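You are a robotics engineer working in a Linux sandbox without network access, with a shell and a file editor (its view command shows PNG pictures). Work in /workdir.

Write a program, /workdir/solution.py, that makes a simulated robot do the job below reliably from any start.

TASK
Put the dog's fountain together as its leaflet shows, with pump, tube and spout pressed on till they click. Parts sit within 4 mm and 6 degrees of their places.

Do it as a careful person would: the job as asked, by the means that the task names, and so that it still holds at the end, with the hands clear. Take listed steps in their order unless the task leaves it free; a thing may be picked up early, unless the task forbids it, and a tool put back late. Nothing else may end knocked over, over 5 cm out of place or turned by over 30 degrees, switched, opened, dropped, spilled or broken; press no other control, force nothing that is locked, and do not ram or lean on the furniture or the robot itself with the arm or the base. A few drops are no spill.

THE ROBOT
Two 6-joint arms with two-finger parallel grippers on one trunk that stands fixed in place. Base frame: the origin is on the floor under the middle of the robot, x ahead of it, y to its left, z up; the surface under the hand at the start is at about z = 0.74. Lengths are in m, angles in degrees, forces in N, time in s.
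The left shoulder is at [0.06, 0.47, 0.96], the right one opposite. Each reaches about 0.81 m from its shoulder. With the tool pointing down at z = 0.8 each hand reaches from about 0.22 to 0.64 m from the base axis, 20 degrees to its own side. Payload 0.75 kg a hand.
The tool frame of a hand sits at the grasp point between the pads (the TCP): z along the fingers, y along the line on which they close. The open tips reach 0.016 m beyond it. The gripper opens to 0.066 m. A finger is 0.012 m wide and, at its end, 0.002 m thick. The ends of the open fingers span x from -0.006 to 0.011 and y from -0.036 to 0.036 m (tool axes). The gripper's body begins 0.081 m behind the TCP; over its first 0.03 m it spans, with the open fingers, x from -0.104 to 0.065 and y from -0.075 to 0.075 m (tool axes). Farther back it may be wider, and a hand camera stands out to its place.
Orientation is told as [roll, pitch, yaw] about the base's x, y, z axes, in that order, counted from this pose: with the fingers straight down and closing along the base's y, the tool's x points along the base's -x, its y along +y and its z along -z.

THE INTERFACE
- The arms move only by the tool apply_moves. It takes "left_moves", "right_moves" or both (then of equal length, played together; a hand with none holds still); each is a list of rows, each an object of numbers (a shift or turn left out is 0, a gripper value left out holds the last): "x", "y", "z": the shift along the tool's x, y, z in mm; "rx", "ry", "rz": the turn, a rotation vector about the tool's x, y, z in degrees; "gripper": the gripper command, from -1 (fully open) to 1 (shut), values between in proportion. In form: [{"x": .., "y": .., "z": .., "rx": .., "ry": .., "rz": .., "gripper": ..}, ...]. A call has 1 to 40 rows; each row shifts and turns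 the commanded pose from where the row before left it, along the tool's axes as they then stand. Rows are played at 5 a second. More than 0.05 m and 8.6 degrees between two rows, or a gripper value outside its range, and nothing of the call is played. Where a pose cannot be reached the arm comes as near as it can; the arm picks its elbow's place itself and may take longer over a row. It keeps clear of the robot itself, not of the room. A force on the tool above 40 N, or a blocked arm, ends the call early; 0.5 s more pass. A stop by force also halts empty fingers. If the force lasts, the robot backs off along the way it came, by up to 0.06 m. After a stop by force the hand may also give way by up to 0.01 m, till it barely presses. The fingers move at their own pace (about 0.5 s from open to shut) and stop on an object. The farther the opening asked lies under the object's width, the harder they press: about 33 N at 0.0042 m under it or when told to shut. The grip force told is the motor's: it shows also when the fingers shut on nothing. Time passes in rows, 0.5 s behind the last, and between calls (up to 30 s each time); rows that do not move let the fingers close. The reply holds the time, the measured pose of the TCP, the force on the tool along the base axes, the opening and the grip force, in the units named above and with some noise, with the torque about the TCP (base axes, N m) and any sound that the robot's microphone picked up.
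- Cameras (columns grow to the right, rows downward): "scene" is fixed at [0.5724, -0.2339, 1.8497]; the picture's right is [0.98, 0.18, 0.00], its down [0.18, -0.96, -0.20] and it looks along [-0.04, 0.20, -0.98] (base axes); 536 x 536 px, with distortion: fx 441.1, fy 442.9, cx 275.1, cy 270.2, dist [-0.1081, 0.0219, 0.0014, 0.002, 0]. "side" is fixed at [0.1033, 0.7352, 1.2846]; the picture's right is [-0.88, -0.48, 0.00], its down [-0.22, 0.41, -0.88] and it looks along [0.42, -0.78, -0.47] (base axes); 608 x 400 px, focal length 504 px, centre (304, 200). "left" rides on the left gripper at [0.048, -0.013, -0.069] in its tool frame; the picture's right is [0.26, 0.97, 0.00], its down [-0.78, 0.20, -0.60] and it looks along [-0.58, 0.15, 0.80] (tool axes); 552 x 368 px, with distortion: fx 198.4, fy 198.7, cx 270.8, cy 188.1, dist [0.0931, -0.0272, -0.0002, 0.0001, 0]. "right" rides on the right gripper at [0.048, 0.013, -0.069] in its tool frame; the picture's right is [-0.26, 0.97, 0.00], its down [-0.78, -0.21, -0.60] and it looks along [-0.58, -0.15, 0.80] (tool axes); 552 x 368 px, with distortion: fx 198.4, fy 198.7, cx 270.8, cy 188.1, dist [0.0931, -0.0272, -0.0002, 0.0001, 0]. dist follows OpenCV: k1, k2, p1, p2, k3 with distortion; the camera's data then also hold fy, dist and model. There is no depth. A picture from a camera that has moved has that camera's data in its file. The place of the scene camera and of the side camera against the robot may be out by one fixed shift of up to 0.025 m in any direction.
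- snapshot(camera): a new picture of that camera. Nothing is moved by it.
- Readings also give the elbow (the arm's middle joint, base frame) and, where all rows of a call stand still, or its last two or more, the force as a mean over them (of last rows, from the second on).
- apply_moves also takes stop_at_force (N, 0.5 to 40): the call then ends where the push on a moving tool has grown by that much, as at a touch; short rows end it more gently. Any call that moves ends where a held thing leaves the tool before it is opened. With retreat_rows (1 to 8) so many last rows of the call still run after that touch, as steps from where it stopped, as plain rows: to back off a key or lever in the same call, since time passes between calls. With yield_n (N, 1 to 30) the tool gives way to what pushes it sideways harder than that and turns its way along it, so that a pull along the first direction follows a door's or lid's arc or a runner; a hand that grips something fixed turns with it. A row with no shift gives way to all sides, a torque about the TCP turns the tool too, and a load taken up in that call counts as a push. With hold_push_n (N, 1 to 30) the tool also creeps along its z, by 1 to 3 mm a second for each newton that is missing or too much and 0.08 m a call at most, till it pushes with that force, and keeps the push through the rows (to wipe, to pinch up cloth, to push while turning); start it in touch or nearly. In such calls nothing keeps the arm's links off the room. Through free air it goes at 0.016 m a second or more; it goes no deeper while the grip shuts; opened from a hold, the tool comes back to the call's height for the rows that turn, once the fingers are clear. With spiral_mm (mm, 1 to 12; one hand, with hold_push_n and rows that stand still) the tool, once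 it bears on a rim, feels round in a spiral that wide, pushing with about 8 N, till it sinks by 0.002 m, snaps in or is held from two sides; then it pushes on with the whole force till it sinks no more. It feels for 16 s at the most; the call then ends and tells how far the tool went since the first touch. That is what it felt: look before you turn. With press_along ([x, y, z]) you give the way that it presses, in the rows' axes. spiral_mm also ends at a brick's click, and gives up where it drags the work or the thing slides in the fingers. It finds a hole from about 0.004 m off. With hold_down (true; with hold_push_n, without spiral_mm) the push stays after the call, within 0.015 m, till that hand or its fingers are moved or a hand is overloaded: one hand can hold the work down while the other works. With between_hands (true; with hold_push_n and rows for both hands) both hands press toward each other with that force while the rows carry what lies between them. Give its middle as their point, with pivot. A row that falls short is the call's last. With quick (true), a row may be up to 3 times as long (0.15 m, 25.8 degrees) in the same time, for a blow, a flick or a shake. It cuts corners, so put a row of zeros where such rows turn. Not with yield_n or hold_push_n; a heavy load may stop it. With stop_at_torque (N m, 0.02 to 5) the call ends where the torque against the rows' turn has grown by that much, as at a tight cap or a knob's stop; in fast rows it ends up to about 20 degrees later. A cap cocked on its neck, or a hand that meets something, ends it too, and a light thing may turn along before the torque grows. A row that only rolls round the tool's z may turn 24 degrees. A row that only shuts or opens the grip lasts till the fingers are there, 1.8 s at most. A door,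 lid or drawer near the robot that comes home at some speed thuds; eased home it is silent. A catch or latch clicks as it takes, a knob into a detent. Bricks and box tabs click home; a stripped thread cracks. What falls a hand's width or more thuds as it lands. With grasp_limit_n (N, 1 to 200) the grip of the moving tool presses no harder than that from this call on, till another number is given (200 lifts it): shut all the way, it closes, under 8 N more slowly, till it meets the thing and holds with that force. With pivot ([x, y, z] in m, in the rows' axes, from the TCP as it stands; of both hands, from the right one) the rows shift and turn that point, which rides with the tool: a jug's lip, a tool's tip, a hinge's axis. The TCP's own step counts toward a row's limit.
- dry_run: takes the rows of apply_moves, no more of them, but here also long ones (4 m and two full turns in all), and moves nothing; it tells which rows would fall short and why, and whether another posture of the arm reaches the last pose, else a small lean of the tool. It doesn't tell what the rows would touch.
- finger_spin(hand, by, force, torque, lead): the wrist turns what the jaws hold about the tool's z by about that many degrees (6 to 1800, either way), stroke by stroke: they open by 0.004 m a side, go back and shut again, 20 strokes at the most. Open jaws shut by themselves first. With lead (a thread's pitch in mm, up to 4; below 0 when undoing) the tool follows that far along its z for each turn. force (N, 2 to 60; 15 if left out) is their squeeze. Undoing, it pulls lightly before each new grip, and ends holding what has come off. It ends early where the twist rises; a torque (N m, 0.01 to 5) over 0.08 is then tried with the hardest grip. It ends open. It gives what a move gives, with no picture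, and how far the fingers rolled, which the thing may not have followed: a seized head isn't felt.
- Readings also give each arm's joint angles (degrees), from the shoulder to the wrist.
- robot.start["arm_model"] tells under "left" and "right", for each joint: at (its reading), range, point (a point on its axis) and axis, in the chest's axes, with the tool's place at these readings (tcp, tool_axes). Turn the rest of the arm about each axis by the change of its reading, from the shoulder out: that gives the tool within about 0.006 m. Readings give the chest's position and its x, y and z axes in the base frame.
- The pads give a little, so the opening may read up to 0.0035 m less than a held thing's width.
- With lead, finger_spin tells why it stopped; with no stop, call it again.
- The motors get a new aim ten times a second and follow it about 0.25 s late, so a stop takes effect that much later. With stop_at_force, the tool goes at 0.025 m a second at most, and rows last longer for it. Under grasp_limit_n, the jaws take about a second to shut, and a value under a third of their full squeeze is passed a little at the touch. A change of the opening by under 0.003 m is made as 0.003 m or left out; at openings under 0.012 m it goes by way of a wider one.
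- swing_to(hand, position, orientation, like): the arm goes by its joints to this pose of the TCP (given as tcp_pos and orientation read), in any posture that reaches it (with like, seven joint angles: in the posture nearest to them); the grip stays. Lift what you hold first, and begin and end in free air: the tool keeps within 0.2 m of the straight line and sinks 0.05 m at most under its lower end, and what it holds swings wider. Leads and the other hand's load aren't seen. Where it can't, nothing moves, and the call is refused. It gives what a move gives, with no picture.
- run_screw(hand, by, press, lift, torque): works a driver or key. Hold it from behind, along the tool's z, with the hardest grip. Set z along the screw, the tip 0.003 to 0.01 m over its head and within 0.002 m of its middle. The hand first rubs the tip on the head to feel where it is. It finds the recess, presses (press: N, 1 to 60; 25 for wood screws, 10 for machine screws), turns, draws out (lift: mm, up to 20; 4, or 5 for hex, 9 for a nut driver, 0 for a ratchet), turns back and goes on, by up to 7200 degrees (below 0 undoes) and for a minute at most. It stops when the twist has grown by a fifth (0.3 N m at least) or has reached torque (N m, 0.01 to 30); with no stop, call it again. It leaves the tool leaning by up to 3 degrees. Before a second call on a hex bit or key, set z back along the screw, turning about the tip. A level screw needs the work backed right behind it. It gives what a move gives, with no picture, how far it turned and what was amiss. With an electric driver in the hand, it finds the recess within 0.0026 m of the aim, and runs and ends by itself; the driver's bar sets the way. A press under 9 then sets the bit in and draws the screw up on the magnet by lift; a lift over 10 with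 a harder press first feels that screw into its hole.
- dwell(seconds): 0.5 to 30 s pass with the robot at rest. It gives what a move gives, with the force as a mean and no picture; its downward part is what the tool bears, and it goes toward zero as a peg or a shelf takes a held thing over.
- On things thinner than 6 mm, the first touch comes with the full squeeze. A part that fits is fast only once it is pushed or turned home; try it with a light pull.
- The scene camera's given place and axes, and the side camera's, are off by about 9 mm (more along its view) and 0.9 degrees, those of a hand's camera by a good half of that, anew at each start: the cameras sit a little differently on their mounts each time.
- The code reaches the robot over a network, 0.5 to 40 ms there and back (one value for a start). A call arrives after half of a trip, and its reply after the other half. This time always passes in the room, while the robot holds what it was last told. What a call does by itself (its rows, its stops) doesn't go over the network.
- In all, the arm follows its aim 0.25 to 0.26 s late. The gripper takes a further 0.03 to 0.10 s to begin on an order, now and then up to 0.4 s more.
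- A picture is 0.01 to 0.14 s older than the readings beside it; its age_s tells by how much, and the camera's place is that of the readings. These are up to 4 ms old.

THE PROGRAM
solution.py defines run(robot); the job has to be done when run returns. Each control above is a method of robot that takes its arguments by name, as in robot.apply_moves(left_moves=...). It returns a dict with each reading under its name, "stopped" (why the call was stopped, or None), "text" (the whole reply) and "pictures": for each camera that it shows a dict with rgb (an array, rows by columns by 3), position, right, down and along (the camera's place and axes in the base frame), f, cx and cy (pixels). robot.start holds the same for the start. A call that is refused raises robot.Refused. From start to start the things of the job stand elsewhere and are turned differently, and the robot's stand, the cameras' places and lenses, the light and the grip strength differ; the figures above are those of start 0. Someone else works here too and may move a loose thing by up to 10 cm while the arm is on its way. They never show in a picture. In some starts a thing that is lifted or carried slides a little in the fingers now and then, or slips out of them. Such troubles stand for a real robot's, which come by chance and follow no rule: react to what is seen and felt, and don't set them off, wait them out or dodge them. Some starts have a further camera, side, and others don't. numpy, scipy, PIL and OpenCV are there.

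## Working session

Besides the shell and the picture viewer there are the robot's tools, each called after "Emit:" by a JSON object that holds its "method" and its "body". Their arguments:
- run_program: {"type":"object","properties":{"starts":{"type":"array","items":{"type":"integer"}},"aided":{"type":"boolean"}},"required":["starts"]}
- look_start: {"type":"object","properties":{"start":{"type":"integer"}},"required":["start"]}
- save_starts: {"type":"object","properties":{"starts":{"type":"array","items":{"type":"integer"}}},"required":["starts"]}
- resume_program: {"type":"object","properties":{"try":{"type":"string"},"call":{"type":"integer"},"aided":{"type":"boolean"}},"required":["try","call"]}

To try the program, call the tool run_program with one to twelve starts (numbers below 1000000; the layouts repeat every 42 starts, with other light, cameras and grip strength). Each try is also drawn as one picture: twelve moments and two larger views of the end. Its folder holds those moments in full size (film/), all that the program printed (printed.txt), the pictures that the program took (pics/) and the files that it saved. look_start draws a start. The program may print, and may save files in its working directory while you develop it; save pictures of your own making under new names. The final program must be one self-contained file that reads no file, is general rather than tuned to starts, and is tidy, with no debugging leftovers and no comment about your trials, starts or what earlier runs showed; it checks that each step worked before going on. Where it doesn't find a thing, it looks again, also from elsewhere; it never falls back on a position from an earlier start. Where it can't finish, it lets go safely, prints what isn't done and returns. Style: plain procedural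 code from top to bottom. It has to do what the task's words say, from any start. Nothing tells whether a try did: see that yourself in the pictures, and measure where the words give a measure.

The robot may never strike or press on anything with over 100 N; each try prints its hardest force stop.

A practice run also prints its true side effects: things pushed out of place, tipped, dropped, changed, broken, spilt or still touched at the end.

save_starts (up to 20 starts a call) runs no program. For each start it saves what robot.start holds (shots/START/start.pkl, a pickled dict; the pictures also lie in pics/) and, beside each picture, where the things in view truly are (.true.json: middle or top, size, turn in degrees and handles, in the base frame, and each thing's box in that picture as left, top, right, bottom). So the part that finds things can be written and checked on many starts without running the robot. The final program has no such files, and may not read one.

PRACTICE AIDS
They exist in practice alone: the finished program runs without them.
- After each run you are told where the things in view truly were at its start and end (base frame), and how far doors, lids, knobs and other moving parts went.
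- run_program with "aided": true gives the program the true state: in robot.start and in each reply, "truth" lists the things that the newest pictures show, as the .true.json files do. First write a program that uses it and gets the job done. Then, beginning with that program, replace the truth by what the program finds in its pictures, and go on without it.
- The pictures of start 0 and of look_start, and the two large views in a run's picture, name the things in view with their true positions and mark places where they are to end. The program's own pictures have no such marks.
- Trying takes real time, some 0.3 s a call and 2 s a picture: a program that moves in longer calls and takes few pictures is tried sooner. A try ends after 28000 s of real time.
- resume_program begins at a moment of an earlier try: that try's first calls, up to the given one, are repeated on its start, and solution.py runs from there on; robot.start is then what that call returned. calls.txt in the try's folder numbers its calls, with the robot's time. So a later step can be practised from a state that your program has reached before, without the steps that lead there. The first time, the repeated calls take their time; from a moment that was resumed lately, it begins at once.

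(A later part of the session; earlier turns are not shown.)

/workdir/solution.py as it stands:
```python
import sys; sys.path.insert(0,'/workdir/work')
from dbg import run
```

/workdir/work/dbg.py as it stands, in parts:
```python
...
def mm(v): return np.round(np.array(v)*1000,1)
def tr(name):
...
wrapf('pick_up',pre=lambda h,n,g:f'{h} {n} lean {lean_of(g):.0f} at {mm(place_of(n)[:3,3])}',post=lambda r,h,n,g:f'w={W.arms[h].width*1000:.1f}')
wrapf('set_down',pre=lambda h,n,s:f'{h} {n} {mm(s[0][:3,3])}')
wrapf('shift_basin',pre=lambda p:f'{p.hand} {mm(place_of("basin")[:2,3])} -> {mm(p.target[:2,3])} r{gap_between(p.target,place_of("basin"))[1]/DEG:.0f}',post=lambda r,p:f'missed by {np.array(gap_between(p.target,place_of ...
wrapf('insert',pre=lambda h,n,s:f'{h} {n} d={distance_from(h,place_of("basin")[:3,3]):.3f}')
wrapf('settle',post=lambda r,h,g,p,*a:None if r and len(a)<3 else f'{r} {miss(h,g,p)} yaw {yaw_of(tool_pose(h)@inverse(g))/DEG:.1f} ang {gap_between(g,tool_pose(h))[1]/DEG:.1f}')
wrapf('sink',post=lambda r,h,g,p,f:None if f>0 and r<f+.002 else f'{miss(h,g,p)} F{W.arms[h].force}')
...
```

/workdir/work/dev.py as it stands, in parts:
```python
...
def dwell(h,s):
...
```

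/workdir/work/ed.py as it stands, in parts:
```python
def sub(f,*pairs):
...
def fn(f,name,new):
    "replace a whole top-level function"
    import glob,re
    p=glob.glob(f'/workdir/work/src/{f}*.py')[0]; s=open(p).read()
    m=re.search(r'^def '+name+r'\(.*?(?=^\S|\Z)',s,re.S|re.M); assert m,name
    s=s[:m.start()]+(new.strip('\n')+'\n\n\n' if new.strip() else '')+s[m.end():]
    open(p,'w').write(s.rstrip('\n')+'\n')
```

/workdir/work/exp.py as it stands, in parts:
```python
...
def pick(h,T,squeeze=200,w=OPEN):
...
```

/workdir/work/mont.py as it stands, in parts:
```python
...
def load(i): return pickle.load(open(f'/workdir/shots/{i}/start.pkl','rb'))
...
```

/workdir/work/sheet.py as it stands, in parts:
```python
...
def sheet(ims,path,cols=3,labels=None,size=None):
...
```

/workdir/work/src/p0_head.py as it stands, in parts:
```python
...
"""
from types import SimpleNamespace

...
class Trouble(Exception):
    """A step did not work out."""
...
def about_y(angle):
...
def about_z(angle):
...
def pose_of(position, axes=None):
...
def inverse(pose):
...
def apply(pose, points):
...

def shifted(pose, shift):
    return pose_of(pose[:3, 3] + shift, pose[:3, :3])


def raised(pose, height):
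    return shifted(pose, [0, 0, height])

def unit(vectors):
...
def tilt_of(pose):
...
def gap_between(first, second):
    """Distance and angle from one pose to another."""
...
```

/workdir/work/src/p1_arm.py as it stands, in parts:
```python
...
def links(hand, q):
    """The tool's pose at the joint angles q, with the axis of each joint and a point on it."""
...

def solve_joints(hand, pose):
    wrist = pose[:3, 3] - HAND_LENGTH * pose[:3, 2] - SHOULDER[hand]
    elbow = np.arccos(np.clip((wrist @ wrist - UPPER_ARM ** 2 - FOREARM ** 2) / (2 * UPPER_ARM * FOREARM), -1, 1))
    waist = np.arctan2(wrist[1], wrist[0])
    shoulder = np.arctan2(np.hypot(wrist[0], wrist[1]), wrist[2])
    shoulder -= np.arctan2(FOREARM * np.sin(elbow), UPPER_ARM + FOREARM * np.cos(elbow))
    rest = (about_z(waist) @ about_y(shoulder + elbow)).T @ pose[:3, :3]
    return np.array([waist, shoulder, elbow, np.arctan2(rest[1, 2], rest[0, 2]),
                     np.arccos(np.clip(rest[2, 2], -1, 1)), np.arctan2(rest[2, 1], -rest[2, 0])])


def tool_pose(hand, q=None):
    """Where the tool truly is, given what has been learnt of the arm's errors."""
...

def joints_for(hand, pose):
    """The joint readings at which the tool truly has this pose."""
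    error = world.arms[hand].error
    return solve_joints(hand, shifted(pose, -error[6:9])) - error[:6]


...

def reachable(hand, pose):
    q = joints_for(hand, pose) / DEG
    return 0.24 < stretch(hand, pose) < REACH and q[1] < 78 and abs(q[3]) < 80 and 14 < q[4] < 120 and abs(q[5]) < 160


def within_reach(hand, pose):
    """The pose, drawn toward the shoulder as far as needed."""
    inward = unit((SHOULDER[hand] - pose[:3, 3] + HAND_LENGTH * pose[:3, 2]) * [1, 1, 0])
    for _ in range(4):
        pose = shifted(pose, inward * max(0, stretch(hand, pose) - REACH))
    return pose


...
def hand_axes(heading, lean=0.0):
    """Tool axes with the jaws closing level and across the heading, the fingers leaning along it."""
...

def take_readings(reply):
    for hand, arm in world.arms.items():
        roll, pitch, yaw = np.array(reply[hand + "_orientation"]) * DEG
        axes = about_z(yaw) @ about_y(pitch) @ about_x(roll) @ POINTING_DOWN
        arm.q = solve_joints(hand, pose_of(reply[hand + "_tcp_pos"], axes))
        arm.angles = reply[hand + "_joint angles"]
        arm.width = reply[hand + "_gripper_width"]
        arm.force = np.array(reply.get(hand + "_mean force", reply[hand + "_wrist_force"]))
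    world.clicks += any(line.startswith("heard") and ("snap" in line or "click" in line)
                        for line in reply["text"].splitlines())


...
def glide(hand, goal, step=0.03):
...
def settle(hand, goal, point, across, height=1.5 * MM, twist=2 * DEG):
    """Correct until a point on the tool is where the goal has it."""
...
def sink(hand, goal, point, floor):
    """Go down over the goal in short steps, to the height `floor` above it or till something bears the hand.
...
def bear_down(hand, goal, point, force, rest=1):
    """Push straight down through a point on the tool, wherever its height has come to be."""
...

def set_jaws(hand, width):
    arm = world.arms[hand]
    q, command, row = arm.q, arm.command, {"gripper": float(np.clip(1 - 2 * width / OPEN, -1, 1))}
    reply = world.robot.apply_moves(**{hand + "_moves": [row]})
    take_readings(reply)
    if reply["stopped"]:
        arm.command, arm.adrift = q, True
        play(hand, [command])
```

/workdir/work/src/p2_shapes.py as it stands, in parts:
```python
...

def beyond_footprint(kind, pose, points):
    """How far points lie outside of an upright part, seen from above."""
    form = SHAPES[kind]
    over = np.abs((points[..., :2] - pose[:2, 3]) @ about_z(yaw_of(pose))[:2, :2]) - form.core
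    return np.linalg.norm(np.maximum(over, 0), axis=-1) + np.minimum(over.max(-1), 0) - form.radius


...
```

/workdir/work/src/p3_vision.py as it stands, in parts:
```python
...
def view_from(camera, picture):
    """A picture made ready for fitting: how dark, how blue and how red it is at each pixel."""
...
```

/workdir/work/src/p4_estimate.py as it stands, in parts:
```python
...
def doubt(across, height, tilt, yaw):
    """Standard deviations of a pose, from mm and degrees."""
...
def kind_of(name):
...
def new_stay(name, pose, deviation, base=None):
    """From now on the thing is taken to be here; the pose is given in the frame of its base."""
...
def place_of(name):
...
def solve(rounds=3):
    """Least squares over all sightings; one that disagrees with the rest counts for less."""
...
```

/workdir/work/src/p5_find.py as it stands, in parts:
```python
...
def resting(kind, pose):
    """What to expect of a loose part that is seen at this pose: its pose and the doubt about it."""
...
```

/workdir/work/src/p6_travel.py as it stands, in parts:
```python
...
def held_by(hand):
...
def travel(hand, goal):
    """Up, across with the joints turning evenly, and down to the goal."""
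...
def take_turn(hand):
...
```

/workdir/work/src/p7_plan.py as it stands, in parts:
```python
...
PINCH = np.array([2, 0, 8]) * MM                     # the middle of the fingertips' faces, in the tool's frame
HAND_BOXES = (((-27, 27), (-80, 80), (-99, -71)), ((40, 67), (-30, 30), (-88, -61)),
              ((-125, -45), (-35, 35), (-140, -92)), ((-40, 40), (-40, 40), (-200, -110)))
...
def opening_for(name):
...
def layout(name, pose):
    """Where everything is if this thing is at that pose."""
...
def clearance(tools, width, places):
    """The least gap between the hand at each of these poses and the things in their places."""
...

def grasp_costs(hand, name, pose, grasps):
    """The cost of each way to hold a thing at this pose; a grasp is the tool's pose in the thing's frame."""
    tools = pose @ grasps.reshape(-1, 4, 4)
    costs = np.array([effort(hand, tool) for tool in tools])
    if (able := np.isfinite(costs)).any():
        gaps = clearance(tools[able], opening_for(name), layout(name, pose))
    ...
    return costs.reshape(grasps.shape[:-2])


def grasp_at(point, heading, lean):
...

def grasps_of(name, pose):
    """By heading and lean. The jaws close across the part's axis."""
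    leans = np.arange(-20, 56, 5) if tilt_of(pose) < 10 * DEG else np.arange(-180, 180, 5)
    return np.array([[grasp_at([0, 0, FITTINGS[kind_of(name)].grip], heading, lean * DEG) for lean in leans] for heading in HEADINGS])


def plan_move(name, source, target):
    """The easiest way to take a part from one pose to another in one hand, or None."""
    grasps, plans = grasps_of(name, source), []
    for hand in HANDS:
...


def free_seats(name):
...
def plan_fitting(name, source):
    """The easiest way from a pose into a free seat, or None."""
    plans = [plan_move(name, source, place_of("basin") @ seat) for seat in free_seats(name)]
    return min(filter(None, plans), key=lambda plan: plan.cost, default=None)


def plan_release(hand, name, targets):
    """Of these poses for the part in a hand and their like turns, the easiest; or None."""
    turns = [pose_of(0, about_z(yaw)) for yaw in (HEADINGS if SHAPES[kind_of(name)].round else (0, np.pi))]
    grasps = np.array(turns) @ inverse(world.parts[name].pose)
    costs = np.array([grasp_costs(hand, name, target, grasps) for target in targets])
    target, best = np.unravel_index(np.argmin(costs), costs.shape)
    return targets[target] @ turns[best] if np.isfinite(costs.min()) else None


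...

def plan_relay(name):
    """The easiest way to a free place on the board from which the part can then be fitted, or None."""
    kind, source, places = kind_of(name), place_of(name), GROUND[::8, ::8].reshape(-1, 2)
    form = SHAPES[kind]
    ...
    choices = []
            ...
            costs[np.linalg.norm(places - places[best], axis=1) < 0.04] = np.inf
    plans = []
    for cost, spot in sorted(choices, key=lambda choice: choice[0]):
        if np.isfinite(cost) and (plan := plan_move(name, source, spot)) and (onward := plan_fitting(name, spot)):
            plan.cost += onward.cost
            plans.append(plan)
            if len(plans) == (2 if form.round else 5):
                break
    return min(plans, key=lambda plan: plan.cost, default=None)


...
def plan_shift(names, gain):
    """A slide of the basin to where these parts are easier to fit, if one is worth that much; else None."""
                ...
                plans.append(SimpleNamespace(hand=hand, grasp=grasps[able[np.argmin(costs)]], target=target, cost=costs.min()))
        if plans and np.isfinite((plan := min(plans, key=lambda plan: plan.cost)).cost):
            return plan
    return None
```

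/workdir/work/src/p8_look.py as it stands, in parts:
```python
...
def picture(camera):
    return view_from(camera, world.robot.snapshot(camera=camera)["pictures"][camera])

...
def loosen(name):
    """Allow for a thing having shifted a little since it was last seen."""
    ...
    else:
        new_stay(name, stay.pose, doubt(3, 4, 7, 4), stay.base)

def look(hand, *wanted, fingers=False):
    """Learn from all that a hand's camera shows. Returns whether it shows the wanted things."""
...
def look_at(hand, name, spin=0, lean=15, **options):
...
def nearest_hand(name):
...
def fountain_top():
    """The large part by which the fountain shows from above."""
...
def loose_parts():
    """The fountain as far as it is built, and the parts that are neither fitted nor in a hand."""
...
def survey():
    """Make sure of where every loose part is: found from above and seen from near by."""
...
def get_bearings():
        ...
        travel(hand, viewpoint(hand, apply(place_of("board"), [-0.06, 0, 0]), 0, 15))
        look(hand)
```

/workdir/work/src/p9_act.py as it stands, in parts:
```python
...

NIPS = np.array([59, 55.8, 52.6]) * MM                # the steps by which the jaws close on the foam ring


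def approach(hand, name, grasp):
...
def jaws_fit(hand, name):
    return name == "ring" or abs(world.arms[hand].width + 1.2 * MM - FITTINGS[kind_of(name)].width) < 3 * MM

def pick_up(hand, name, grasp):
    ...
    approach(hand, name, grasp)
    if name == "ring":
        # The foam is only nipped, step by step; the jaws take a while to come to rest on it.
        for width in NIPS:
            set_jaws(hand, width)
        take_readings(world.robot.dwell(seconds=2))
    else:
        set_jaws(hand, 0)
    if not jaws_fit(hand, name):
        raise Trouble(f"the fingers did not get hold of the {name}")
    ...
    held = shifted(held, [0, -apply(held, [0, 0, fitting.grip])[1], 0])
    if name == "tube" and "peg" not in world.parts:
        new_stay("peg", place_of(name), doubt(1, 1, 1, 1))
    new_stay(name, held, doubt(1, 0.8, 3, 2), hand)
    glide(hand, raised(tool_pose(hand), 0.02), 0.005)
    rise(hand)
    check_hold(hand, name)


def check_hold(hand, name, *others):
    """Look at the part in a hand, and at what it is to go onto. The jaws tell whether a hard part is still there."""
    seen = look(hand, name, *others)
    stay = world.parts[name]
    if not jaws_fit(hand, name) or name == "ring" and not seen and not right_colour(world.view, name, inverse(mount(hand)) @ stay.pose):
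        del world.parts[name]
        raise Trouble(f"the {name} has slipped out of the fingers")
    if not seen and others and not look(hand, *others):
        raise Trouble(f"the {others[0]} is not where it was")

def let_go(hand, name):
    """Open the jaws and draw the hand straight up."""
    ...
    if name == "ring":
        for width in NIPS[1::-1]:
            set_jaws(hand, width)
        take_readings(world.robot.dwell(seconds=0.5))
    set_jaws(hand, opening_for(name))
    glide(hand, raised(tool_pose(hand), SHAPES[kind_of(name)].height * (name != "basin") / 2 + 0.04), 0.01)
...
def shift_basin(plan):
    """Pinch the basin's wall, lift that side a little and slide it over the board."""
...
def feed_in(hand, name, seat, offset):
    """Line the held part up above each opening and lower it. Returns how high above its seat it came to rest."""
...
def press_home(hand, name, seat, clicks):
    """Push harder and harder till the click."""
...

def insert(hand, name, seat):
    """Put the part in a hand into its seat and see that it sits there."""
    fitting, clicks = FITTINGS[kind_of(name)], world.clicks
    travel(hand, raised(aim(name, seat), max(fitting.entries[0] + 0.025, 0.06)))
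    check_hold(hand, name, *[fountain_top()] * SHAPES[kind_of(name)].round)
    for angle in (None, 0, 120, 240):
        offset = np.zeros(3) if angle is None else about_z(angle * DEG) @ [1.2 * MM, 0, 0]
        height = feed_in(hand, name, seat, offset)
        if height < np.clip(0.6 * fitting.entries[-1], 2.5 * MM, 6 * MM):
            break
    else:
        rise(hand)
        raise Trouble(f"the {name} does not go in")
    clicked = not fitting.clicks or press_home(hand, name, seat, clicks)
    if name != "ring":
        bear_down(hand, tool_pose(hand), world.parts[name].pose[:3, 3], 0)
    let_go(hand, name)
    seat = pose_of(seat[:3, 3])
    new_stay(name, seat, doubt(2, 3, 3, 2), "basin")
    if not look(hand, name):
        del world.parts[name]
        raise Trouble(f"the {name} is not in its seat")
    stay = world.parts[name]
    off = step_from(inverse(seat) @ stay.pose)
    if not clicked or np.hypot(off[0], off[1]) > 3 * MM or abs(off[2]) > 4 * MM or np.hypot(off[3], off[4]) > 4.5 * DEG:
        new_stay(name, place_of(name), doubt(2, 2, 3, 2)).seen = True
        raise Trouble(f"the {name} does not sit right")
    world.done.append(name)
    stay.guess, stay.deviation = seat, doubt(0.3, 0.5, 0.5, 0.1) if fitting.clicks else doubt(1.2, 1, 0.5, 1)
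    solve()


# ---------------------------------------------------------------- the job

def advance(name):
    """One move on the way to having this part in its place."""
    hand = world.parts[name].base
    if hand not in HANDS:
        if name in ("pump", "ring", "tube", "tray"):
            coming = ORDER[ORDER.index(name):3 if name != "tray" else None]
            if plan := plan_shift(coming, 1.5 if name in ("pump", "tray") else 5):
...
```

```bash
cd /workdir/runs; for r in 016 017 018 019 020 021 022; do echo "== $r $(ls ${r}_start11 | tr '\n' ' ') $(ls ${r}_start11/pics | wc -l)"; grep -n -i "ring" ${r}_start11/solution.py | head -4 | cut -c1-220; done; cd ../work; cat > t.py <<'E'
from lib import *
P=pickle.load(open(f'/workdir/runs/{sys.argv[1]}/plays.pkl','rb'))
np.set_printoptions(precision=2,suppress=True,linewidth=200,formatter={'float':lambda x:f'{x:5.2f}'})
a,b=int(sys.argv[2]),int(sys.argv[3])
for r in P:
    if a<=r['n']<b: print(r['n'],r['h'][0],r['by'][:3],r['up'][:3],'cmd-q',(r['cs'][-1]-r['q1'])/DEG, links(r['h'],r['q0'])[0][:3,3]*1000,links(r['h'],r['q1'])[0][:3,3]*1000)
E
python3 t.py 030_start3 71 82;python3 t.py 030_start3 137 149
```

```text
== 016 calls.txt data.pkl film film.png log.txt pics printed.txt solution.py  18
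== 017 calls.txt data.pkl film film.png log.txt pics printed.txt solution.py  40
15:        T=tool(h,foot('ring')+[0,0,0.024],t); set_jaws(h,OPEN); travel(h,raised(T,0.03)); glide(h,T,0.01); fine(h,T); set_jaws(h,0,1.5); note(h,'grip'); snap(h,'ring')
16:        put(h,'ring',tool(h,B+[0,0,0.035],t),0.04,-0.003,(2,),OPEN)
20:            P=foot(n); need=wrap((byaw-thing(n)['yaw'])*DEG-bearing(h,B)+bearing(h,P),np.pi)/DEG
== 018 calls.txt film film.png log.txt pics printed.txt solution.py  8
25:                dq=nudge2(h,raised(G,z),pt,*v); E.append(about_z(-bearing(h,G[:3,3]))@(tool_pose(h)[:3,3]-G[:3,3]-[0,0,z])*1000); Q.append(dq)
== 019 calls.txt data.pkl film film.png log.txt pics printed.txt solution.py  36
17:        T=tool(h,foot('ring')+[0,0,0.029],t); T=shifted(T,T[:3,1]*0.0245); pick(h,T,8,0.024); snap(h,'ring')
19:        travel(h,raised(G,0.035)); fine(h,raised(G,0.035)); snap(h,'ring'); note(h,'ring'); tell('ring')
20:        z=lower(h,raised(G,0.017),pt,0.008,1*MM); out('rest',z*1000); snap(h,'ring'); tell('ring'); set_jaws(h,0.018); snap(h,'ring'); tell('ring'); glide(h,raised(G,0.08)); snap(h,'ring'); tell('ring')
24:            P=foot(n); need=wrap((byaw-thing(n)['yaw'])*DEG-bearing(h,B)+bearing(h,P),np.pi)/DEG
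== 020 calls.txt data.pkl film film.png log.txt pics printed.txt solution.py  18
21:        T=tool(h,foot('ring')+[0,0,0.022],5); set_jaws(h,OPEN); travel(h,raised(T,0.03)); glide(h,T,0.01); fine(h,T); set_jaws(h,0.0525); note(h,'grip'); take_readings(W.robot.dwell(seconds=2)); note(h,'grip'); snap(h
22:        put(h,'ring',tool(h,B+[0,0,0.033],5),0.025,(),OPEN)
27:            P=foot(n); need=wrap((byaw-thing(n)['yaw'])*DEG-bearing(h,B)+bearing(h,P),np.pi)/DEG
== 021 calls.txt data.pkl film film.png log.txt pics printed.txt solution.py  62
21:        T=tool(h,foot('ring')+[0,0,0.022],5); set_jaws(h,OPEN); travel(h,raised(T,0.03)); glide(h,T,0.01); fine(h,T); set_jaws(h,0.0525); note(h,'grip'); take_readings(W.robot.dwell(seconds=2)); note(h,'grip'); snap(h
22:        put(h,'ring',tool(h,B+[0,0,0.033],5),0.025,(),OPEN)
27:            P=foot(n); need=wrap((byaw-thing(n)['yaw'])*DEG-bearing(h,B)+bearing(h,P),np.pi)/DEG
== 022 calls.txt data.pkl film film.png log.txt pics printed.txt solution.py  24
9:        b=bearing('right',P)/DEG
71 r nud sin cmd-q [-0.06 -0.32 -0.65  0.03  0.09 -0.38] [361.80 -220.60 782.20] [361.80 -220.30 776.60]
72 r nud set cmd-q [-0.00 -0.34 -0.60 -0.05 -0.06 -0.17] [361.80 -220.30 776.60] [361.80 -220.50 774.70]
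75 r set pic cmd-q [-0.04 -0.48 -0.30 -0.04 -0.02 -0.11] [361.50 -220.70 774.30] [363.10 -219.10 774.80]
77 r set pic cmd-q [-0.05 -0.43 -0.28 -0.04  0.01 -0.12] [363.30 -218.80 774.90] [363.40 -218.80 775.20]
79 r fol gli cmd-q [ 0.24 -0.64 -0.88 -0.07  0.66  0.01] [364.00 -218.30 775.90] [369.40 -214.20 804.30]
80 r fol gli cmd-q [ 0.23 -0.85 -0.69 -0.22  0.39  0.13] [369.40 -214.20 804.30] [373.20 -211.30 889.70]
137 l nud set cmd-q [-0.02 -2.80 -0.11  0.02 -0.52 -0.58] [375.00 -128.10 796.20] [376.20 -127.50 798.40]
138 l nud sin cmd-q [-0.03 -1.01 -0.21  0.01 -0.37 -0.61] [376.20 -127.50 798.40] [376.10 -127.20 787.40]
139 l nud sin cmd-q [ 0.03 -0.89 -0.01 -0.23 -0.26 -0.49] [376.10 -127.20 787.40] [376.90 -128.60 779.40]
142 l set pic cmd-q [-0.01 -1.11 -0.02  0.20 -0.39 -0.18] [375.90 -128.20 776.50] [375.80 -127.90 776.60]
144 l set pic cmd-q [ 0.00 -0.97  0.02  0.22  0.53 -0.15] [376.00 -129.60 777.60] [377.40 -131.00 780.00]
146 l fol gli cmd-q [ 0.22 -1.35 -0.10  0.31  0.06 -0.11] [376.80 -131.30 783.80] [378.90 -137.60 825.10]
147 l fol gli cmd-q [ 0.25  0.13 -3.18  0.10  1.98  0.01] [378.90 -137.60 825.10] [377.90 -138.90 911.80]
```

```bash
cd /workdir/work; ls ../runs/019_start11/pics | grep png | tr '\n' ' '; grep -i -A12 "ring" ../runs/019_start11/log.txt | head -24 | cut -c1-200; python3 - <<'E'
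from lib import *
fs=sorted(f for f in glob.glob('/workdir/runs/019_start11/pics/*.png'))[3:9]
sheet([cv2.imread(f)[40:300,130:430,::-1].copy() for f in fs],'a.png',3,[f[-14:] for f in fs],(420,364))
E
```

```text
000_left.png 000_right.png 000_scene.png 000_side.png 006_scene.png 013_left.png 020_left.png 029_left.png 039_left.png 042_left.png 052_left.png 059_left.png 073_left.png 075_left.png 077_left.png 088_left.png 095_left.png 109_left.png ring    #50 l p=[518.3  41.9 824.9] F=[ 5.9 -4.5 -1.7] w=5.1 g=6.5
      truth foam ring [501.  24. 807.] -94.0 2 [0.794, 0.819]
rest 3.84185475515586
      truth foam ring [502.  22. 796.] -93.0 8 [0.779, 0.812]
      truth foam ring [508.  30. 787.] -94.0 38 [0.754, 0.82]
      truth foam ring [507.  29. 786.] -95.0 36 [0.754, 0.819]
   settle True 1 [-0.4 -0.   0.5] 0.6 [ 0.  -0.   0.   0.  -0.1  0. ]
   settle True 1 [0.4 0.  0.1] 0.5 [ 0.  -0.   0.   0.  -0.1  0. ]
grip    #74 l p=[322.3 -48.  790.3] F=[ 1.1 -2.  -0.7] w=14.1 g=30.2
      truth riser tube [322. -47. 788.] -89.0 0 [0.75, 0.826]
   settle True 2 [-0.1 -0.   1.4] 0.6 [ 0. -0.  0.  0.  0.  0.]
tube    #81 l p=[500.9  25.  850.4] F=[-8.4  8.3  3.2] w=13.9 g=30.0
      truth water pump [501.  25. 776.] 154.0 0 [0.756, 0.796]
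      truth riser tube [500.  26. 847.] -70.0 1 [0.809, 0.886]
0.5733421923036696
   rest 1.1124457321157744 11 [-2.1  1.1 12.3]
      truth riser tube [502.  25. 825.] -68.0 1 [0.787, 0.863]
   press 6 [-0.7  0.5  0.8] [-3.   4.7  6.4] w=13.9
```

View /workdir/work/a.png

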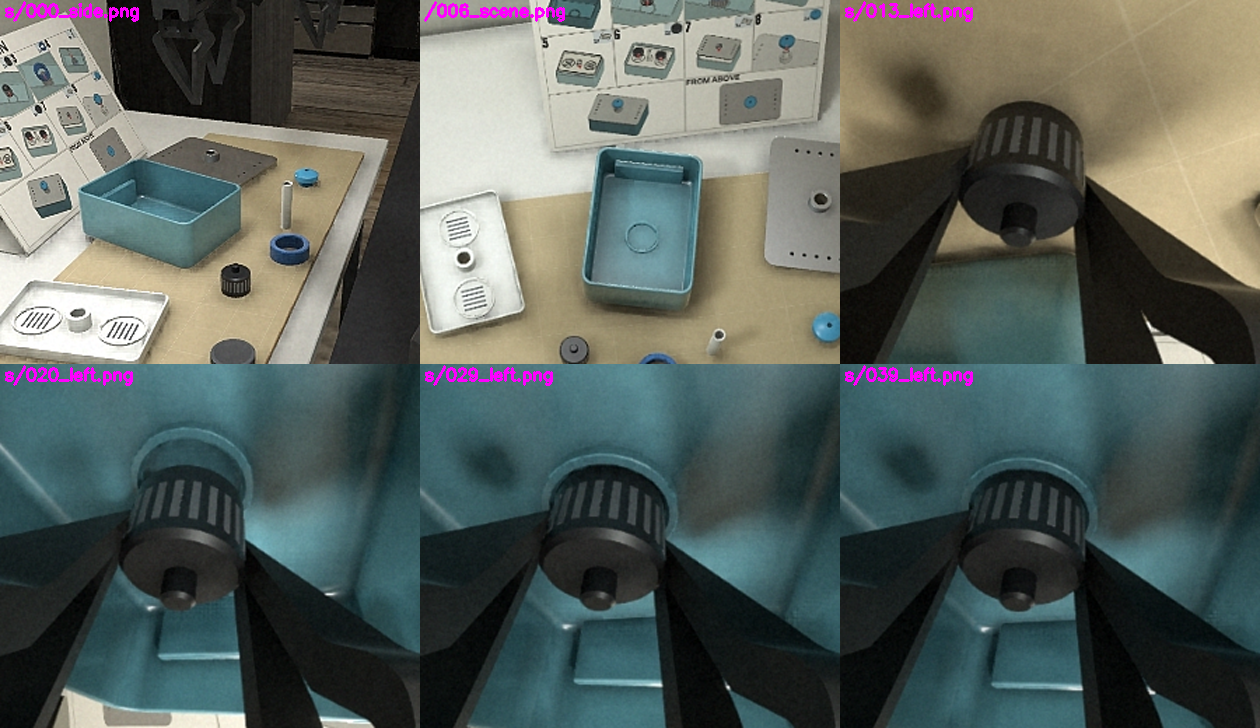

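```bash
cd /workdir/work; python3 - <<'E'
from lib import *
fs=[f'/workdir/runs/019_start11/pics/{n}_left.png' for n in ('052','059','073')]
sheet([cv2.imread(f)[40:300,100:430,::-1].copy() for f in fs],'a.png',3,[f[-14:] for f in fs],(429,338))
E
```

```text
(no output)
```

View /workdir/work/a.png

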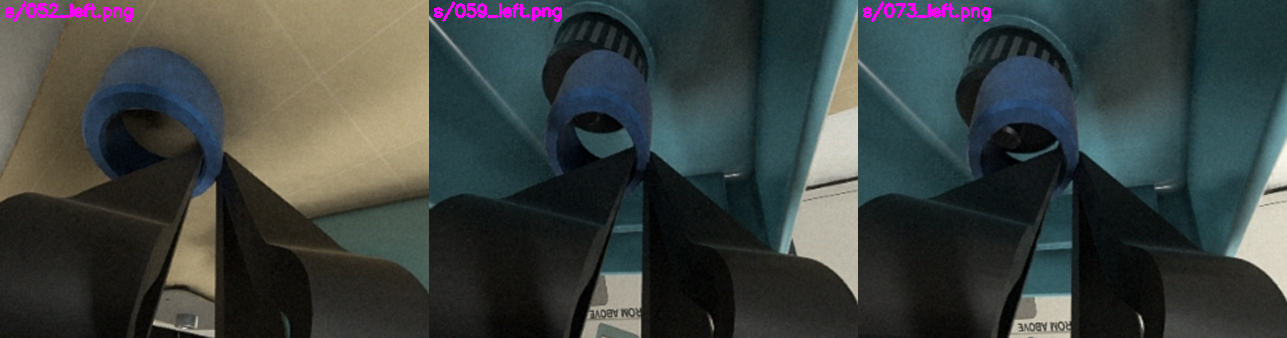

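```bash
cd /workdir/work
cat tplan.py; cat tfind.py; cat d23.py
```

```text
from d23 import *
from mont import truth
def setup(n):
    s=load(n); start_knowledge(s); k2=0
    T=[true_pose(t) for t in truth(n)]
    v=view_from('scene',s['pictures']['scene']); find_board(v)
    for k,P in T:
        if k and k!='board':
            if k=='filter': k=('first filter','second filter')[k2]; k2+=1
            new_stay(k,P,doubt(1,1,1,1))
    missing=[p for p in PARTS if p not in W.parts]
    for m in missing: new_stay(m,pose_of([.34,{'ring':-.2,'cap':-.28,'tube':-.12,'pump':.1}.get(m,.2),.75]),doubt(1,1,1,1))
    new_stay('peg',place_of('tube'),doubt(1,1,1,1))
    return missing
def lean_of(g): return np.arctan2(-g[2,0],-g[2,2])/DEG
for n in eval(sys.argv[1]):
    t0=time.time(); m=setup(n); txt=f'{n}{"?" if m else ""} B{(place_of("basin")[:2,3]*100).round().astype(int).tolist()}'
    for name in ORDER:
        if name in ('pump','tray'):
            names=ORDER[:3] if name=='pump' else ORDER[3:]
            for _ in range(2):
                p=plan_shift(names,1.5)
                if not p: break
                a=gap_between(p.target,place_of('basin'))[1]/DEG
                W.parts['basin'].pose=p.target; txt+=f' >{p.hand[0]}{(p.target[:2,3]*100).round().astype(int).tolist()}r{a:.0f}'
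        p=plan_fitting(name,place_of(name))
        if not p or p.cost>6+FITTINGS[kind_of(name)].relay:
            r=plan_relay(name)
            if r and (not p or r.cost<p.cost+2):
                txt+=f' RELAY{r.hand[0]}{lean_of(r.grasp):.0f}'; W.parts[name].pose=r.target; p=plan_fitting(name,r.target)
        if not p: txt+=f' {name[:2]}:FAIL'; new_stay(name,FITTINGS[kind_of(name)].seats[0],doubt(1,1,1,1),'basin'); continue
        txt+=f' {name[:2]}:{p.hand[0]}{lean_of(p.grasp):.0f}/{p.cost:.0f}'
        new_stay(name,inverse(place_of("basin"))@p.target,doubt(1,1,1,1),"basin"); W.done.append(name)
    print(txt,f'{time.time()-t0:.0f}s',flush=True)
from d23 import *
from mont import truth
import collections
shares=collections.defaultdict(list)
for n in eval(sys.argv[1]):
    s=load(n); start_knowledge(s); t0=time.time()
    if len(sys.argv)>2: v=view_from('scene',s['pictures']['scene'])
    else: v=view_of(data(n)[0])
    T=[true_pose(t) for t in truth(n)]
    f=find_board(v); res={'board':f}
    for name in PARTS: res[name]=find(v,name) if f else None
    off=np.median([place_of(nm)[:2,3]-[P for k,P in T if k==nm][0][:2,3] for nm in res if res[nm] and nm in [k for k,_ in T]],axis=0)
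    txt=''
    for nm,f in res.items():
        C=[P for k,P in T if k==kind_of(nm)]
        if not f: txt+=f' {nm[:4]}:'+('MISS' if C else '-'); continue
        e=min([np.linalg.norm(place_of(nm)[:2,3]-off-P[:2,3]) for P in C] or [9])*1000
        y=abs(wrap(yaw_of(place_of(nm))-yaw_of(C[0]),np.pi))/DEG if C and not SHAPES[kind_of(nm)].round else 0
        if e>12 or y>3: txt+=f' {nm[:4]}:BAD({f.share:.2f},{e:.0f},{y:.0f},t{tilt_of(place_of(nm))/DEG:.0f})'
        else: shares[kind_of(nm)].append(float(round(f.share,2)))
    print(n,f'{time.time()-t0:.0f}s',txt)
for k,v in shares.items(): print(k,len(v),sorted(v)[:7],np.median(v))
from lib import *
from mont import load
N23=[1,2,6,7,9,13,16,17,19,22,27,28]
def data(n): return pickle.load(open(f'/workdir/runs/023_start{n}/data.pkl','rb'))
def view_of(s):
    for h in HANDS: W.arms[h].q=s['q'][h].copy(); W.arms[h].width=s['w'][h]
    return view_from(s['cam'],s['pic'])
```

```bash
cd /workdir/work; cp -r src src_030; python3 - <<'E'
from ed import *
# ---- batch-aware kinematics
fn('p0','shifted','''
def shifted(pose, shift):
    moved = pose.copy()
    moved[..., :3, 3] += shift
    return moved
''')
fn('p1','solve_joints','''
def wrist_at(hand, pose):
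    """From the shoulder to the wrist; this and the next functions also take whole arrays of poses."""
    return pose[..., :3, 3] - HAND_LENGTH * pose[..., :3, 2] - SHOULDER[hand]


def solve_joints(hand, pose):
    x, y, z = np.moveaxis(wrist_at(hand, pose), -1, 0)
    elbow = np.arccos(np.clip((x * x + y * y + z * z - UPPER_ARM ** 2 - FOREARM ** 2) / (2 * UPPER_ARM * FOREARM), -1, 1))
    waist = np.arctan2(y, x)
    shoulder = np.arctan2(np.hypot(x, y), z) - np.arctan2(FOREARM * np.sin(elbow), UPPER_ARM + FOREARM * np.cos(elbow))
    x, y, z = np.moveaxis(pose[..., :3, :3], (-2, -1), (0, 1))
    x, y = x * np.cos(waist) + y * np.sin(waist), y * np.cos(waist) - x * np.sin(waist)
    x, z = x * np.cos(shoulder + elbow) - z * np.sin(shoulder + elbow), z * np.cos(shoulder + elbow) + x * np.sin(shoulder + elbow)
    return np.stack([waist, shoulder, elbow, np.arctan2(y[2], x[2]), np.arccos(np.clip(z[2], -1, 1)), np.arctan2(z[1], -z[0])], axis=-1)


def joints_for(hand, pose):
    """The joint readings at which the tool truly has this pose."""
    error = world.arms[hand].error
    return solve_joints(hand, shifted(pose, -error[6:9])) - error[:6]


def stretch(hand, pose):
    """The distance from the shoulder to the wrist that a pose asks for, as the arm reads it."""
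    error = world.arms[hand].error
    beyond = np.linalg.norm(wrist_at(hand, pose) - error[6:9], axis=-1) - UPPER_ARM - FOREARM
    elbow = joints_for(hand, pose)[..., 2]
    return np.sqrt(UPPER_ARM ** 2 + FOREARM ** 2 + 2 * UPPER_ARM * FOREARM * np.cos(elbow)) + np.maximum(beyond, 0)


def reachable(hand, pose):
    _, shoulder, _, roll, pitch, spin = np.moveaxis(joints_for(hand, pose) / DEG, -1, 0)
    length = stretch(hand, pose)
    return (0.24 < length) & (length < REACH) & (shoulder < 78) & (abs(roll) < 80) & (14 < pitch) & (pitch < 120) & (abs(spin) < 160)
''')
import re,glob
p=glob.glob('src/p1*')[0]; s=open(p).read()
for name in ('joints_for','stretch','reachable'):
    ms=list(re.finditer(r'^def '+name+r'\(.*?(?=^\S|\Z)',s,re.S|re.M)); assert len(ms)==2; s=s[:ms[1].start()]+s[ms[1].end():]
open(p,'w').write(s)
sub('p1','unit((SHOULDER[hand] - pose[:3, 3] + HAND_LENGTH * pose[:3, 2]) * [1, 1, 0])','-unit(wrist_at(hand, pose) * [1, 1, 0])',
'''def set_jaws(hand, width):''','''def set_jaws(hand, width, **limit):''','''[row]})''','''[row]}, **limit)''',
'''    world.clicks += any(line.startswith("heard") and ("snap" in line or "click" in line)
                        for line in reply["text"].splitlines())
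''','''    listen(reply)
''','''def take_readings(reply):''','''def listen(reply):
    world.clicks += any(line.startswith("heard") and ("snap" in line or "click" in line) for line in reply["text"].splitlines())


def take_readings(reply):''')
sub('p8','''    return view_from(camera, world.robot.snapshot(camera=camera)["pictures"][camera])''','''    reply = world.robot.snapshot(camera=camera)
    listen(reply)
    return view_from(camera, reply["pictures"][camera])''','doubt(3, 4, 7, 4)','doubt(3, 6, 10, 4)')
sub('p2','''def beyond_footprint(''','''def lying(kind, point, tilt, heading):
    """The pose of a round part that leans toward a heading, with its middle over a point on the floor."""
    form, axes = SHAPES[kind], about_z(heading) @ about_y(tilt)
    lowest = min(np.min(body.height * np.cos(tilt) - body.radius * np.sin(tilt)) for body in form.bodies)
    return pose_of(point - np.r_[axes[:2, 2] * form.height / 2, lowest], axes)


def beyond_footprint(''')
# ---- planning
fn('p7','effort','''
def effort(hand, tools):
    """How awkward these poses are for an arm, which must also be able to come to them from above."""
    lean, q = np.arccos(np.clip(-tools[..., 2, 2], -1, 1)) / DEG, joints_for(hand, tools) / DEG
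    costs = (np.maximum(0, stretch(hand, tools) - 0.55) / 0.04) ** 2 + (lean / 30) ** 2 + (q[..., 5] / 110) ** 2 + (q[..., 3] / 50) ** 2
    return np.where((lean < 58) & reachable(hand, tools) & reachable(hand, raised(tools, 0.05)), costs, np.inf)


def pose_costs(hand, tools, width, places):
    """The cost of each of these poses of the hand, among things in their places."""
    costs = effort(hand, tools)
    if (able := np.isfinite(costs)).any():
        gaps = clearance(tools[able], width, places)
        costs[able] += np.where(gaps > 1.5 * MM, (np.maximum(0, 9 * MM - gaps) / (4 * MM)) ** 2, np.inf)
    return costs
''')
fn('p7','grasp_costs','''
def grasp_costs(hand, name, pose, grasps):
    """The cost of each way to hold a thing at this pose; a grasp is the tool's pose in the thing's frame."""
    return pose_costs(hand, pose @ grasps, opening_for(name), layout(name, pose))
''')
fn('p7','grasps_of','''
def grasps_of(name, pose):
    """By heading and manner. The jaws close across the part's axis; one that has fallen over may be taken
    from any side, and by the very tips."""
    leans, depths = (np.arange(-20, 56, 5), [0]) if tilt_of(pose) < 10 * DEG else (np.arange(-180, 180, 5), [0, -5.5 * MM])
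    manners = [grasp_at([0, 0, FITTINGS[kind_of(name)].grip], 0, lean * DEG) @ pose_of([0, 0, depth]) for lean in leans for depth in depths]
    return np.array([pose_of(0, about_z(heading)) for heading in HEADINGS])[:, None] @ manners
''')
fn('p7','plan_move','''
def plan_move(name, source, targets):
    """The easiest way to take a part from one pose to any of some others in one hand, or None."""
    grasps, plans = grasps_of(name, source), []
    for hand in HANDS:
        taking = grasp_costs(hand, name, source, grasps)
        manners = np.isfinite(taking).any(0)
        for target in targets if manners.any() else []:
            giving = grasp_costs(hand, name, target, grasps[:, manners])
            giving = giving.min(0) if SHAPES[kind_of(name)].round else np.minimum(giving, np.roll(giving, len(HEADINGS) // 2, 0))
            costs = taking[:, manners] + giving
            best = np.unravel_index(np.argmin(costs), costs.shape)
            plans.append(SimpleNamespace(hand=hand, grasp=grasps[:, manners][best], target=target, cost=costs[best]))
    return cheapest(plans)
''')
sub('p7','''def plan_move(''','''def cheapest(plans):
    return min((plan for plan in plans if plan and np.isfinite(plan.cost)), key=lambda plan: plan.cost, default=None)


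def plan_move(''','''    plans = [plan_move(name, source, place_of("basin") @ seat) for seat in free_seats(name)]
    return min(filter(None, plans), key=lambda plan: plan.cost, default=None)
''','''    return plan_move(name, source, [place_of("basin") @ seat for seat in free_seats(name)])
''','''        if plans and np.isfinite((plan := min(plans, key=lambda plan: plan.cost)).cost):
            return plan''','''        if plan := cheapest(plans):
            return plan''','''def plan_relay(name):
    """The easiest way to a free place on the board from which the part can then be fitted, or None."""
''','''def free_places(name):
    """Poses on the board where a part could stand on its way to the basin, the handiest first."""
''','''    plans = []
    for cost, spot in sorted(choices, key=lambda choice: choice[0]):
        if np.isfinite(cost) and (plan := plan_move(name, source, spot)) and (onward := plan_fitting(name, spot)):
            plan.cost += onward.cost
            plans.append(plan)
            if len(plans) == (2 if form.round else 5):
                break
    return min(plans, key=lambda plan: plan.cost, default=None)
''','''    return [spot for cost, spot in sorted(choices, key=lambda choice: choice[0]) if np.isfinite(cost)]


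def plan_relay(name):
    """The easiest way to a free place from which the part can then be fitted, or None."""
    plans = []
    for spot in free_places(name):
        if (plan := plan_move(name, place_of(name), [spot])) and (onward := plan_fitting(name, spot)):
            plan.cost += onward.cost
            plans.append(plan)
    return cheapest(plans)


def askew_places(name):
    """For a part that cannot be stood upright: sets of poses at the free places, each set leaning more."""
    kind, spots = kind_of(name), free_places(name)
    yield spots
    for tilt in np.arange(15, 76, 15) * DEG if SHAPES[kind].round else []:
        yield [lying(kind, spot[:3, 3], tilt, heading) for spot in spots[:3] for heading in HEADINGS[::4]]


def plan_righting(name):
    """The way to a free place that leaves the part the most upright, or None."""
    plans = (plan_move(name, place_of(name), spots) for spots in askew_places(name))
    return next(filter(None, plans), None)


def plan_tap():
    """A pose with the shut fingers' tips over the high side of the ring, as high as the pump's top."""
    ring = place_of("ring")
    point = apply(ring, 0.0255 * unit(ring[2, :3] * [1, 1, 0]) + [0, 0, SHAPES["ring"].height])
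    point[2] = place_of("pump")[2, 3] + 0.032
    tools = np.array([pose_of(point, hand_axes(heading, lean * DEG)) for heading in HEADINGS for lean in range(-10, 41, 5)]) @ pose_of(-FINGERTIPS)
    places = {name: place_of(name) for name in world.parts if name != "ring"}
    costs = {hand: pose_costs(hand, tools, 0, places) for hand in HANDS}
    return cheapest(SimpleNamespace(hand=hand, target=tools[np.argmin(costs[hand])], cost=costs[hand].min()) for hand in HANDS)
''','''HAND_BOXES = ''','''FINGERTIPS = np.array([2 * MM, 0, TIP])
HAND_BOXES = ''','''    costs = np.array([grasp_costs(hand, name, target, grasps) for target in targets])
    target, best = np.unravel_index(np.argmin(costs), costs.shape)
    return targets[target] @ turns[best] if np.isfinite(costs.min()) else None
''','''    return cheapest(SimpleNamespace(target=target @ like, cost=cost) for target in targets
                    for like, cost in zip(turns, grasp_costs(hand, name, target, grasps)))
''','''    """Of these poses for the part in a hand and their like turns, the easiest; or None."""''','''    """The easiest way to hold the part in a hand at one of these poses or their like turns, or None."""''')
# ---- acting
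sub('p9','''NIPS = np.array([59, 55.8, 52.6]) * MM                # the steps by which the jaws close on the foam ring

''','','''    return name == "ring" or abs(''','''    if name == "ring":
        return 0.036 < world.arms[hand].width < 0.057
    return abs(''','''        # The foam is only nipped, step by step; the jaws take a while to come to rest on it.
        for width in NIPS:
            set_jaws(hand, width)
        take_readings(world.robot.dwell(seconds=2))
    else:
        set_jaws(hand, 0)
''','''        # The foam is only nipped; the jaws take a while to come to rest on it.
        set_jaws(hand, 0, grasp_limit_n=1.5)
        take_readings(world.robot.dwell(seconds=2.5))
    else:
        set_jaws(hand, 0, grasp_limit_n=200)
''','''    if name == "tube" and "peg" not in world.parts:
        new_stay("peg", place_of(name), doubt(1, 1, 1, 1))
''','','''        for width in NIPS[1::-1]:
            set_jaws(hand, width)
        take_readings(world.robot.dwell(seconds=0.5))
''','''        set_jaws(hand, 0.0585)
        take_readings(world.robot.dwell(seconds=1.5))
''','''    set_jaws(hand, 0)
    if not 1.5''','''    set_jaws(hand, 0, grasp_limit_n=200)
    if not 1.5''')
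fn('p9','check_hold','''
def check_hold(hand, name, *others):
    """Look at the part in a hand, and at what it is to go onto. The jaws tell whether the part is still there."""
    seen = look(hand, name, *others)
    if not jaws_fit(hand, name):
        raise Trouble(f"the {name} has slipped in the fingers")
    if not seen and others and not look(hand, *others):
        raise Trouble(f"the {others[0]} is not where it was")
''')
fn('p9','set_down','''
def set_down(hand, name, spots=()):
    """Put the part in a hand down on the board: at one of these poses, or else wherever that can be done."""
    plans = (plan_release(hand, name, choice) for choice in chain([spots], askew_places(name)))
    if not (plan := next(filter(None, plans), None)):
        raise Trouble(f"there is no room to set the {name} down")
    travel(hand, raised(plan.target @ inverse(world.parts[name].pose), 0.02))
    check_hold(hand, name)
    goal, foot = plan.target @ inverse(world.parts[name].pose), world.parts[name].pose[:3, 3]
    sink(hand, goal, foot, -4 * MM)
    bear_down(hand, goal, foot, 0)
    new_stay(name, *resting(kind_of(name), let_go(hand, name)))
    loosen(name)
    look(hand, name)
''')
sub('p0','from types import','from itertools import chain\nfrom types import')
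fn('p9','insert','''
def insert(hand, name, seat):
    """Put the part in a hand into its seat."""
    fitting, clicks = FITTINGS[kind_of(name)], world.clicks
    travel(hand, raised(aim(name, seat), max(fitting.entries[0] + 0.025, 0.06)))
    check_hold(hand, name, *[fountain_top()] * SHAPES[kind_of(name)].round)
    for angle in (None, 0, 120, 240):
        offset = np.zeros(3) if angle is None else about_z(angle * DEG) @ [1.2 * MM, 0, 0]
        if feed_in(hand, name, seat, offset) < np.clip(0.6 * fitting.entries[-1], 2.5 * MM, 6 * MM):
            break
    else:
        raise Trouble(f"the {name} does not go in")
    clicked = fitting.clicks and press_home(hand, name, seat, clicks)
    if name != "ring":
        bear_down(hand, tool_pose(hand), world.parts[name].pose[:3, 3], 0)
    if fitting.clicks and not clicked:
        raise Trouble(f"the {name} does not click")
    let_go(hand, name)
    confirm(hand, name, seat)


def off_seat(pose, seat):
    """How far a part is beside and above its seat, both given in the basin's frame."""
    off = pose[:3, 3] - seat[:3, 3]
    return np.hypot(off[0], off[1]), abs(off[2])


def confirm(hand, name, seat):
    """Count a part as fitted if it has clicked or is seen to sit in its seat; else it is loose again."""
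    seat = pose_of(seat[:3, 3])
    if FITTINGS[kind_of(name)].clicks:
        new_stay(name, seat, doubt(0.3, 0.5, 0.5, 0.1), "basin")
    else:
        new_stay(name, seat, doubt(2, 3, 3, 2), "basin")
        if not (look(hand, name) or look_at(hand, name)):
            del world.parts[name]
            raise Trouble(f"the {name} is not in its seat")
        stay = world.parts[name]
        if max(off_seat(stay.pose, seat)) > 3.4 * MM or tilt_of(stay.pose) > 6 * DEG:
            new_stay(name, place_of(name), doubt(2, 2, 3, 2)).seen = True
            raise Trouble(f"the {name} does not sit right")
        stay.guess, stay.deviation = seat, doubt(1.2, 1, 0.5, 1)
        solve()
    world.done.append(name)


def tap_ring(plan):
    """Tap the high side of a ring that has wedged on the pump."""
    hand = plan.hand
    take_turn(hand)
    set_jaws(hand, 0, grasp_limit_n=200)
    travel(hand, raised(plan.target, 0.035))
    settle(hand, raised(plan.target, 0.025), FINGERTIPS, 1.2 * MM, 3 * MM, 5 * DEG)
    sink(hand, plan.target, FINGERTIPS, 0)
    glide(hand, raised(tool_pose(hand), 0.055), 0.01)
    set_jaws(hand, OPEN)
    confirm(hand, "ring", FITTINGS["ring"].seats[0])
''')
fn('p9','advance','''
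def fetch(name):
    """Take a part in the hand that can fit it, or else do what makes that possible."""
    fitting, place = FITTINGS[kind_of(name)], place_of(name)
    if name in ("pump", "ring", "tube", "tray") and not any(map(over_basin, loose_parts()[1:])):
        coming = ORDER[ORDER.index(name):3 if name != "tray" else None]
        if plan := plan_shift(coming, 1.5 if name in ("pump", "tray") else 5):
            return shift_basin(plan)
    plan = plan_fitting(name, place)
    if plan is None or plan.cost > 6 + fitting.relay:
        relay = plan_relay(name) or plan is None and plan_righting(name)
        if relay and (plan is None or relay.cost < plan.cost + 2):
            pick_up(relay.hand, name, relay.grasp)
            return set_down(relay.hand, name, [relay.target])
    if plan is None:
        raise Trouble(f"there is no way to bring the {name} to its seat")
    if not SHAPES[kind_of(name)].round and not over_basin(name):
        # The part will hide the basin, so look at that first from where the hand will then be.
        take_turn(plan.hand)
        tools = np.array([plan.target @ pose_of(0, about_z(yaw)) @ plan.grasp for yaw in (0, np.pi)])
        travel(plan.hand, raised(tools[np.argmin(effort(plan.hand, tools))], fitting.entries[0] + 0.02))
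        if not look(plan.hand, fountain_top()):
            raise Trouble("the basin is not where it was")
    pick_up(plan.hand, name, plan.grasp)


def over_basin(name):
    return beyond_footprint("basin", place_of("basin"), place_of(name)[:3, 3]) < 0


def advance(name):
    """One move on the way to having this part in its place."""
    if world.parts[name].base is None:
        pose = inverse(place_of("basin")) @ place_of(name)
        for seat in free_seats(name):
            beside, above = off_seat(pose, seat)
            if max(beside, above) < 3 * MM and tilt_of(pose) < 5 * DEG and not FITTINGS[kind_of(name)].clicks:
                look_at(nearest_hand(name), name)
                return confirm(nearest_hand(name), name, seat)
            if name == "ring" and beside < 6 * MM and tilt_of(pose) < 23 * DEG and (plan := plan_tap()):
                return tap_ring(plan)
        fetch(name)
    if (hand := world.parts[name].base) in HANDS:
        if plan := plan_release(hand, name, [place_of("basin") @ seat for seat in free_seats(name)]):
            insert(hand, name, inverse(place_of("basin")) @ plan.target)
        else:
            set_down(hand, name)
''')
sub('p8','''        look(hand)
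''','''        look(hand)
    survey()
    new_stay("peg", place_of("tube"), doubt(1, 1, 1, 1))
''')
sub('dbg.py',"f'{h} {n} {mm(s[0][:3,3])}')","f'{h} {n} {s and mm(s[0][:3,3])}')","pre=lambda h,n,s:f'{h} {n} {s and","pre=lambda h,n,s=():f'{h} {n} {s and",
"ang {gap_between(g,tool_pose(h))[1]/DEG:.1f}')","ang {gap_between(g,tool_pose(h))[1]/DEG:.1f}'+(tr(held_by(h)) if held_by(h) else ''))\nwrapf('tap_ring',pre=lambda p:f'{p.hand} {p.cost:.1f}'+tr('ring'))")
E
python3 tplan.py "[0,2,7,16,22]"
```

```text
0 B[56, -6] >r[50, -11]r0 pu:r10/1 ri:r5/3 tu:r5/0 >r[44, -2]r45 tr:l15/3 fi:l-0/3 RELAYl-0 se:l30/7 pl:r5/5 ca:r10/0 10s
2 B[64, -20] >r[59, -22]r0 pu:r5/0 ri:r5/3 tu:r10/0 RELAYl25 tr:r5/2 fi:r30/7 RELAYl5 se:r5/3 pl:r5/4 ca:r10/0 10s
7 B[51, -18] pu:r25/3 ri:r-0/3 tu:r-0/0 tr:FAIL RELAYl10 fi:r-0/2 se:r15/4 pl:r-0/3 ca:r-0/0 12s
16 B[54, 0] >l[46, 4]r0 pu:l5/0 ri:l10/3 tu:l10/1 >l[32, 7]r0 tr:l-0/1 fi:l-0/2 se:l-0/2 pl:r10/5 ca:r15/1 9s
22 B[58, -20] pu:r10/0 ri:r10/3 tu:r10/0 >r[38, -3]r15 tr:l10/3 fi:l5/3 se:l15/4 pl:r-0/3 ca:r-0/0 6s
```

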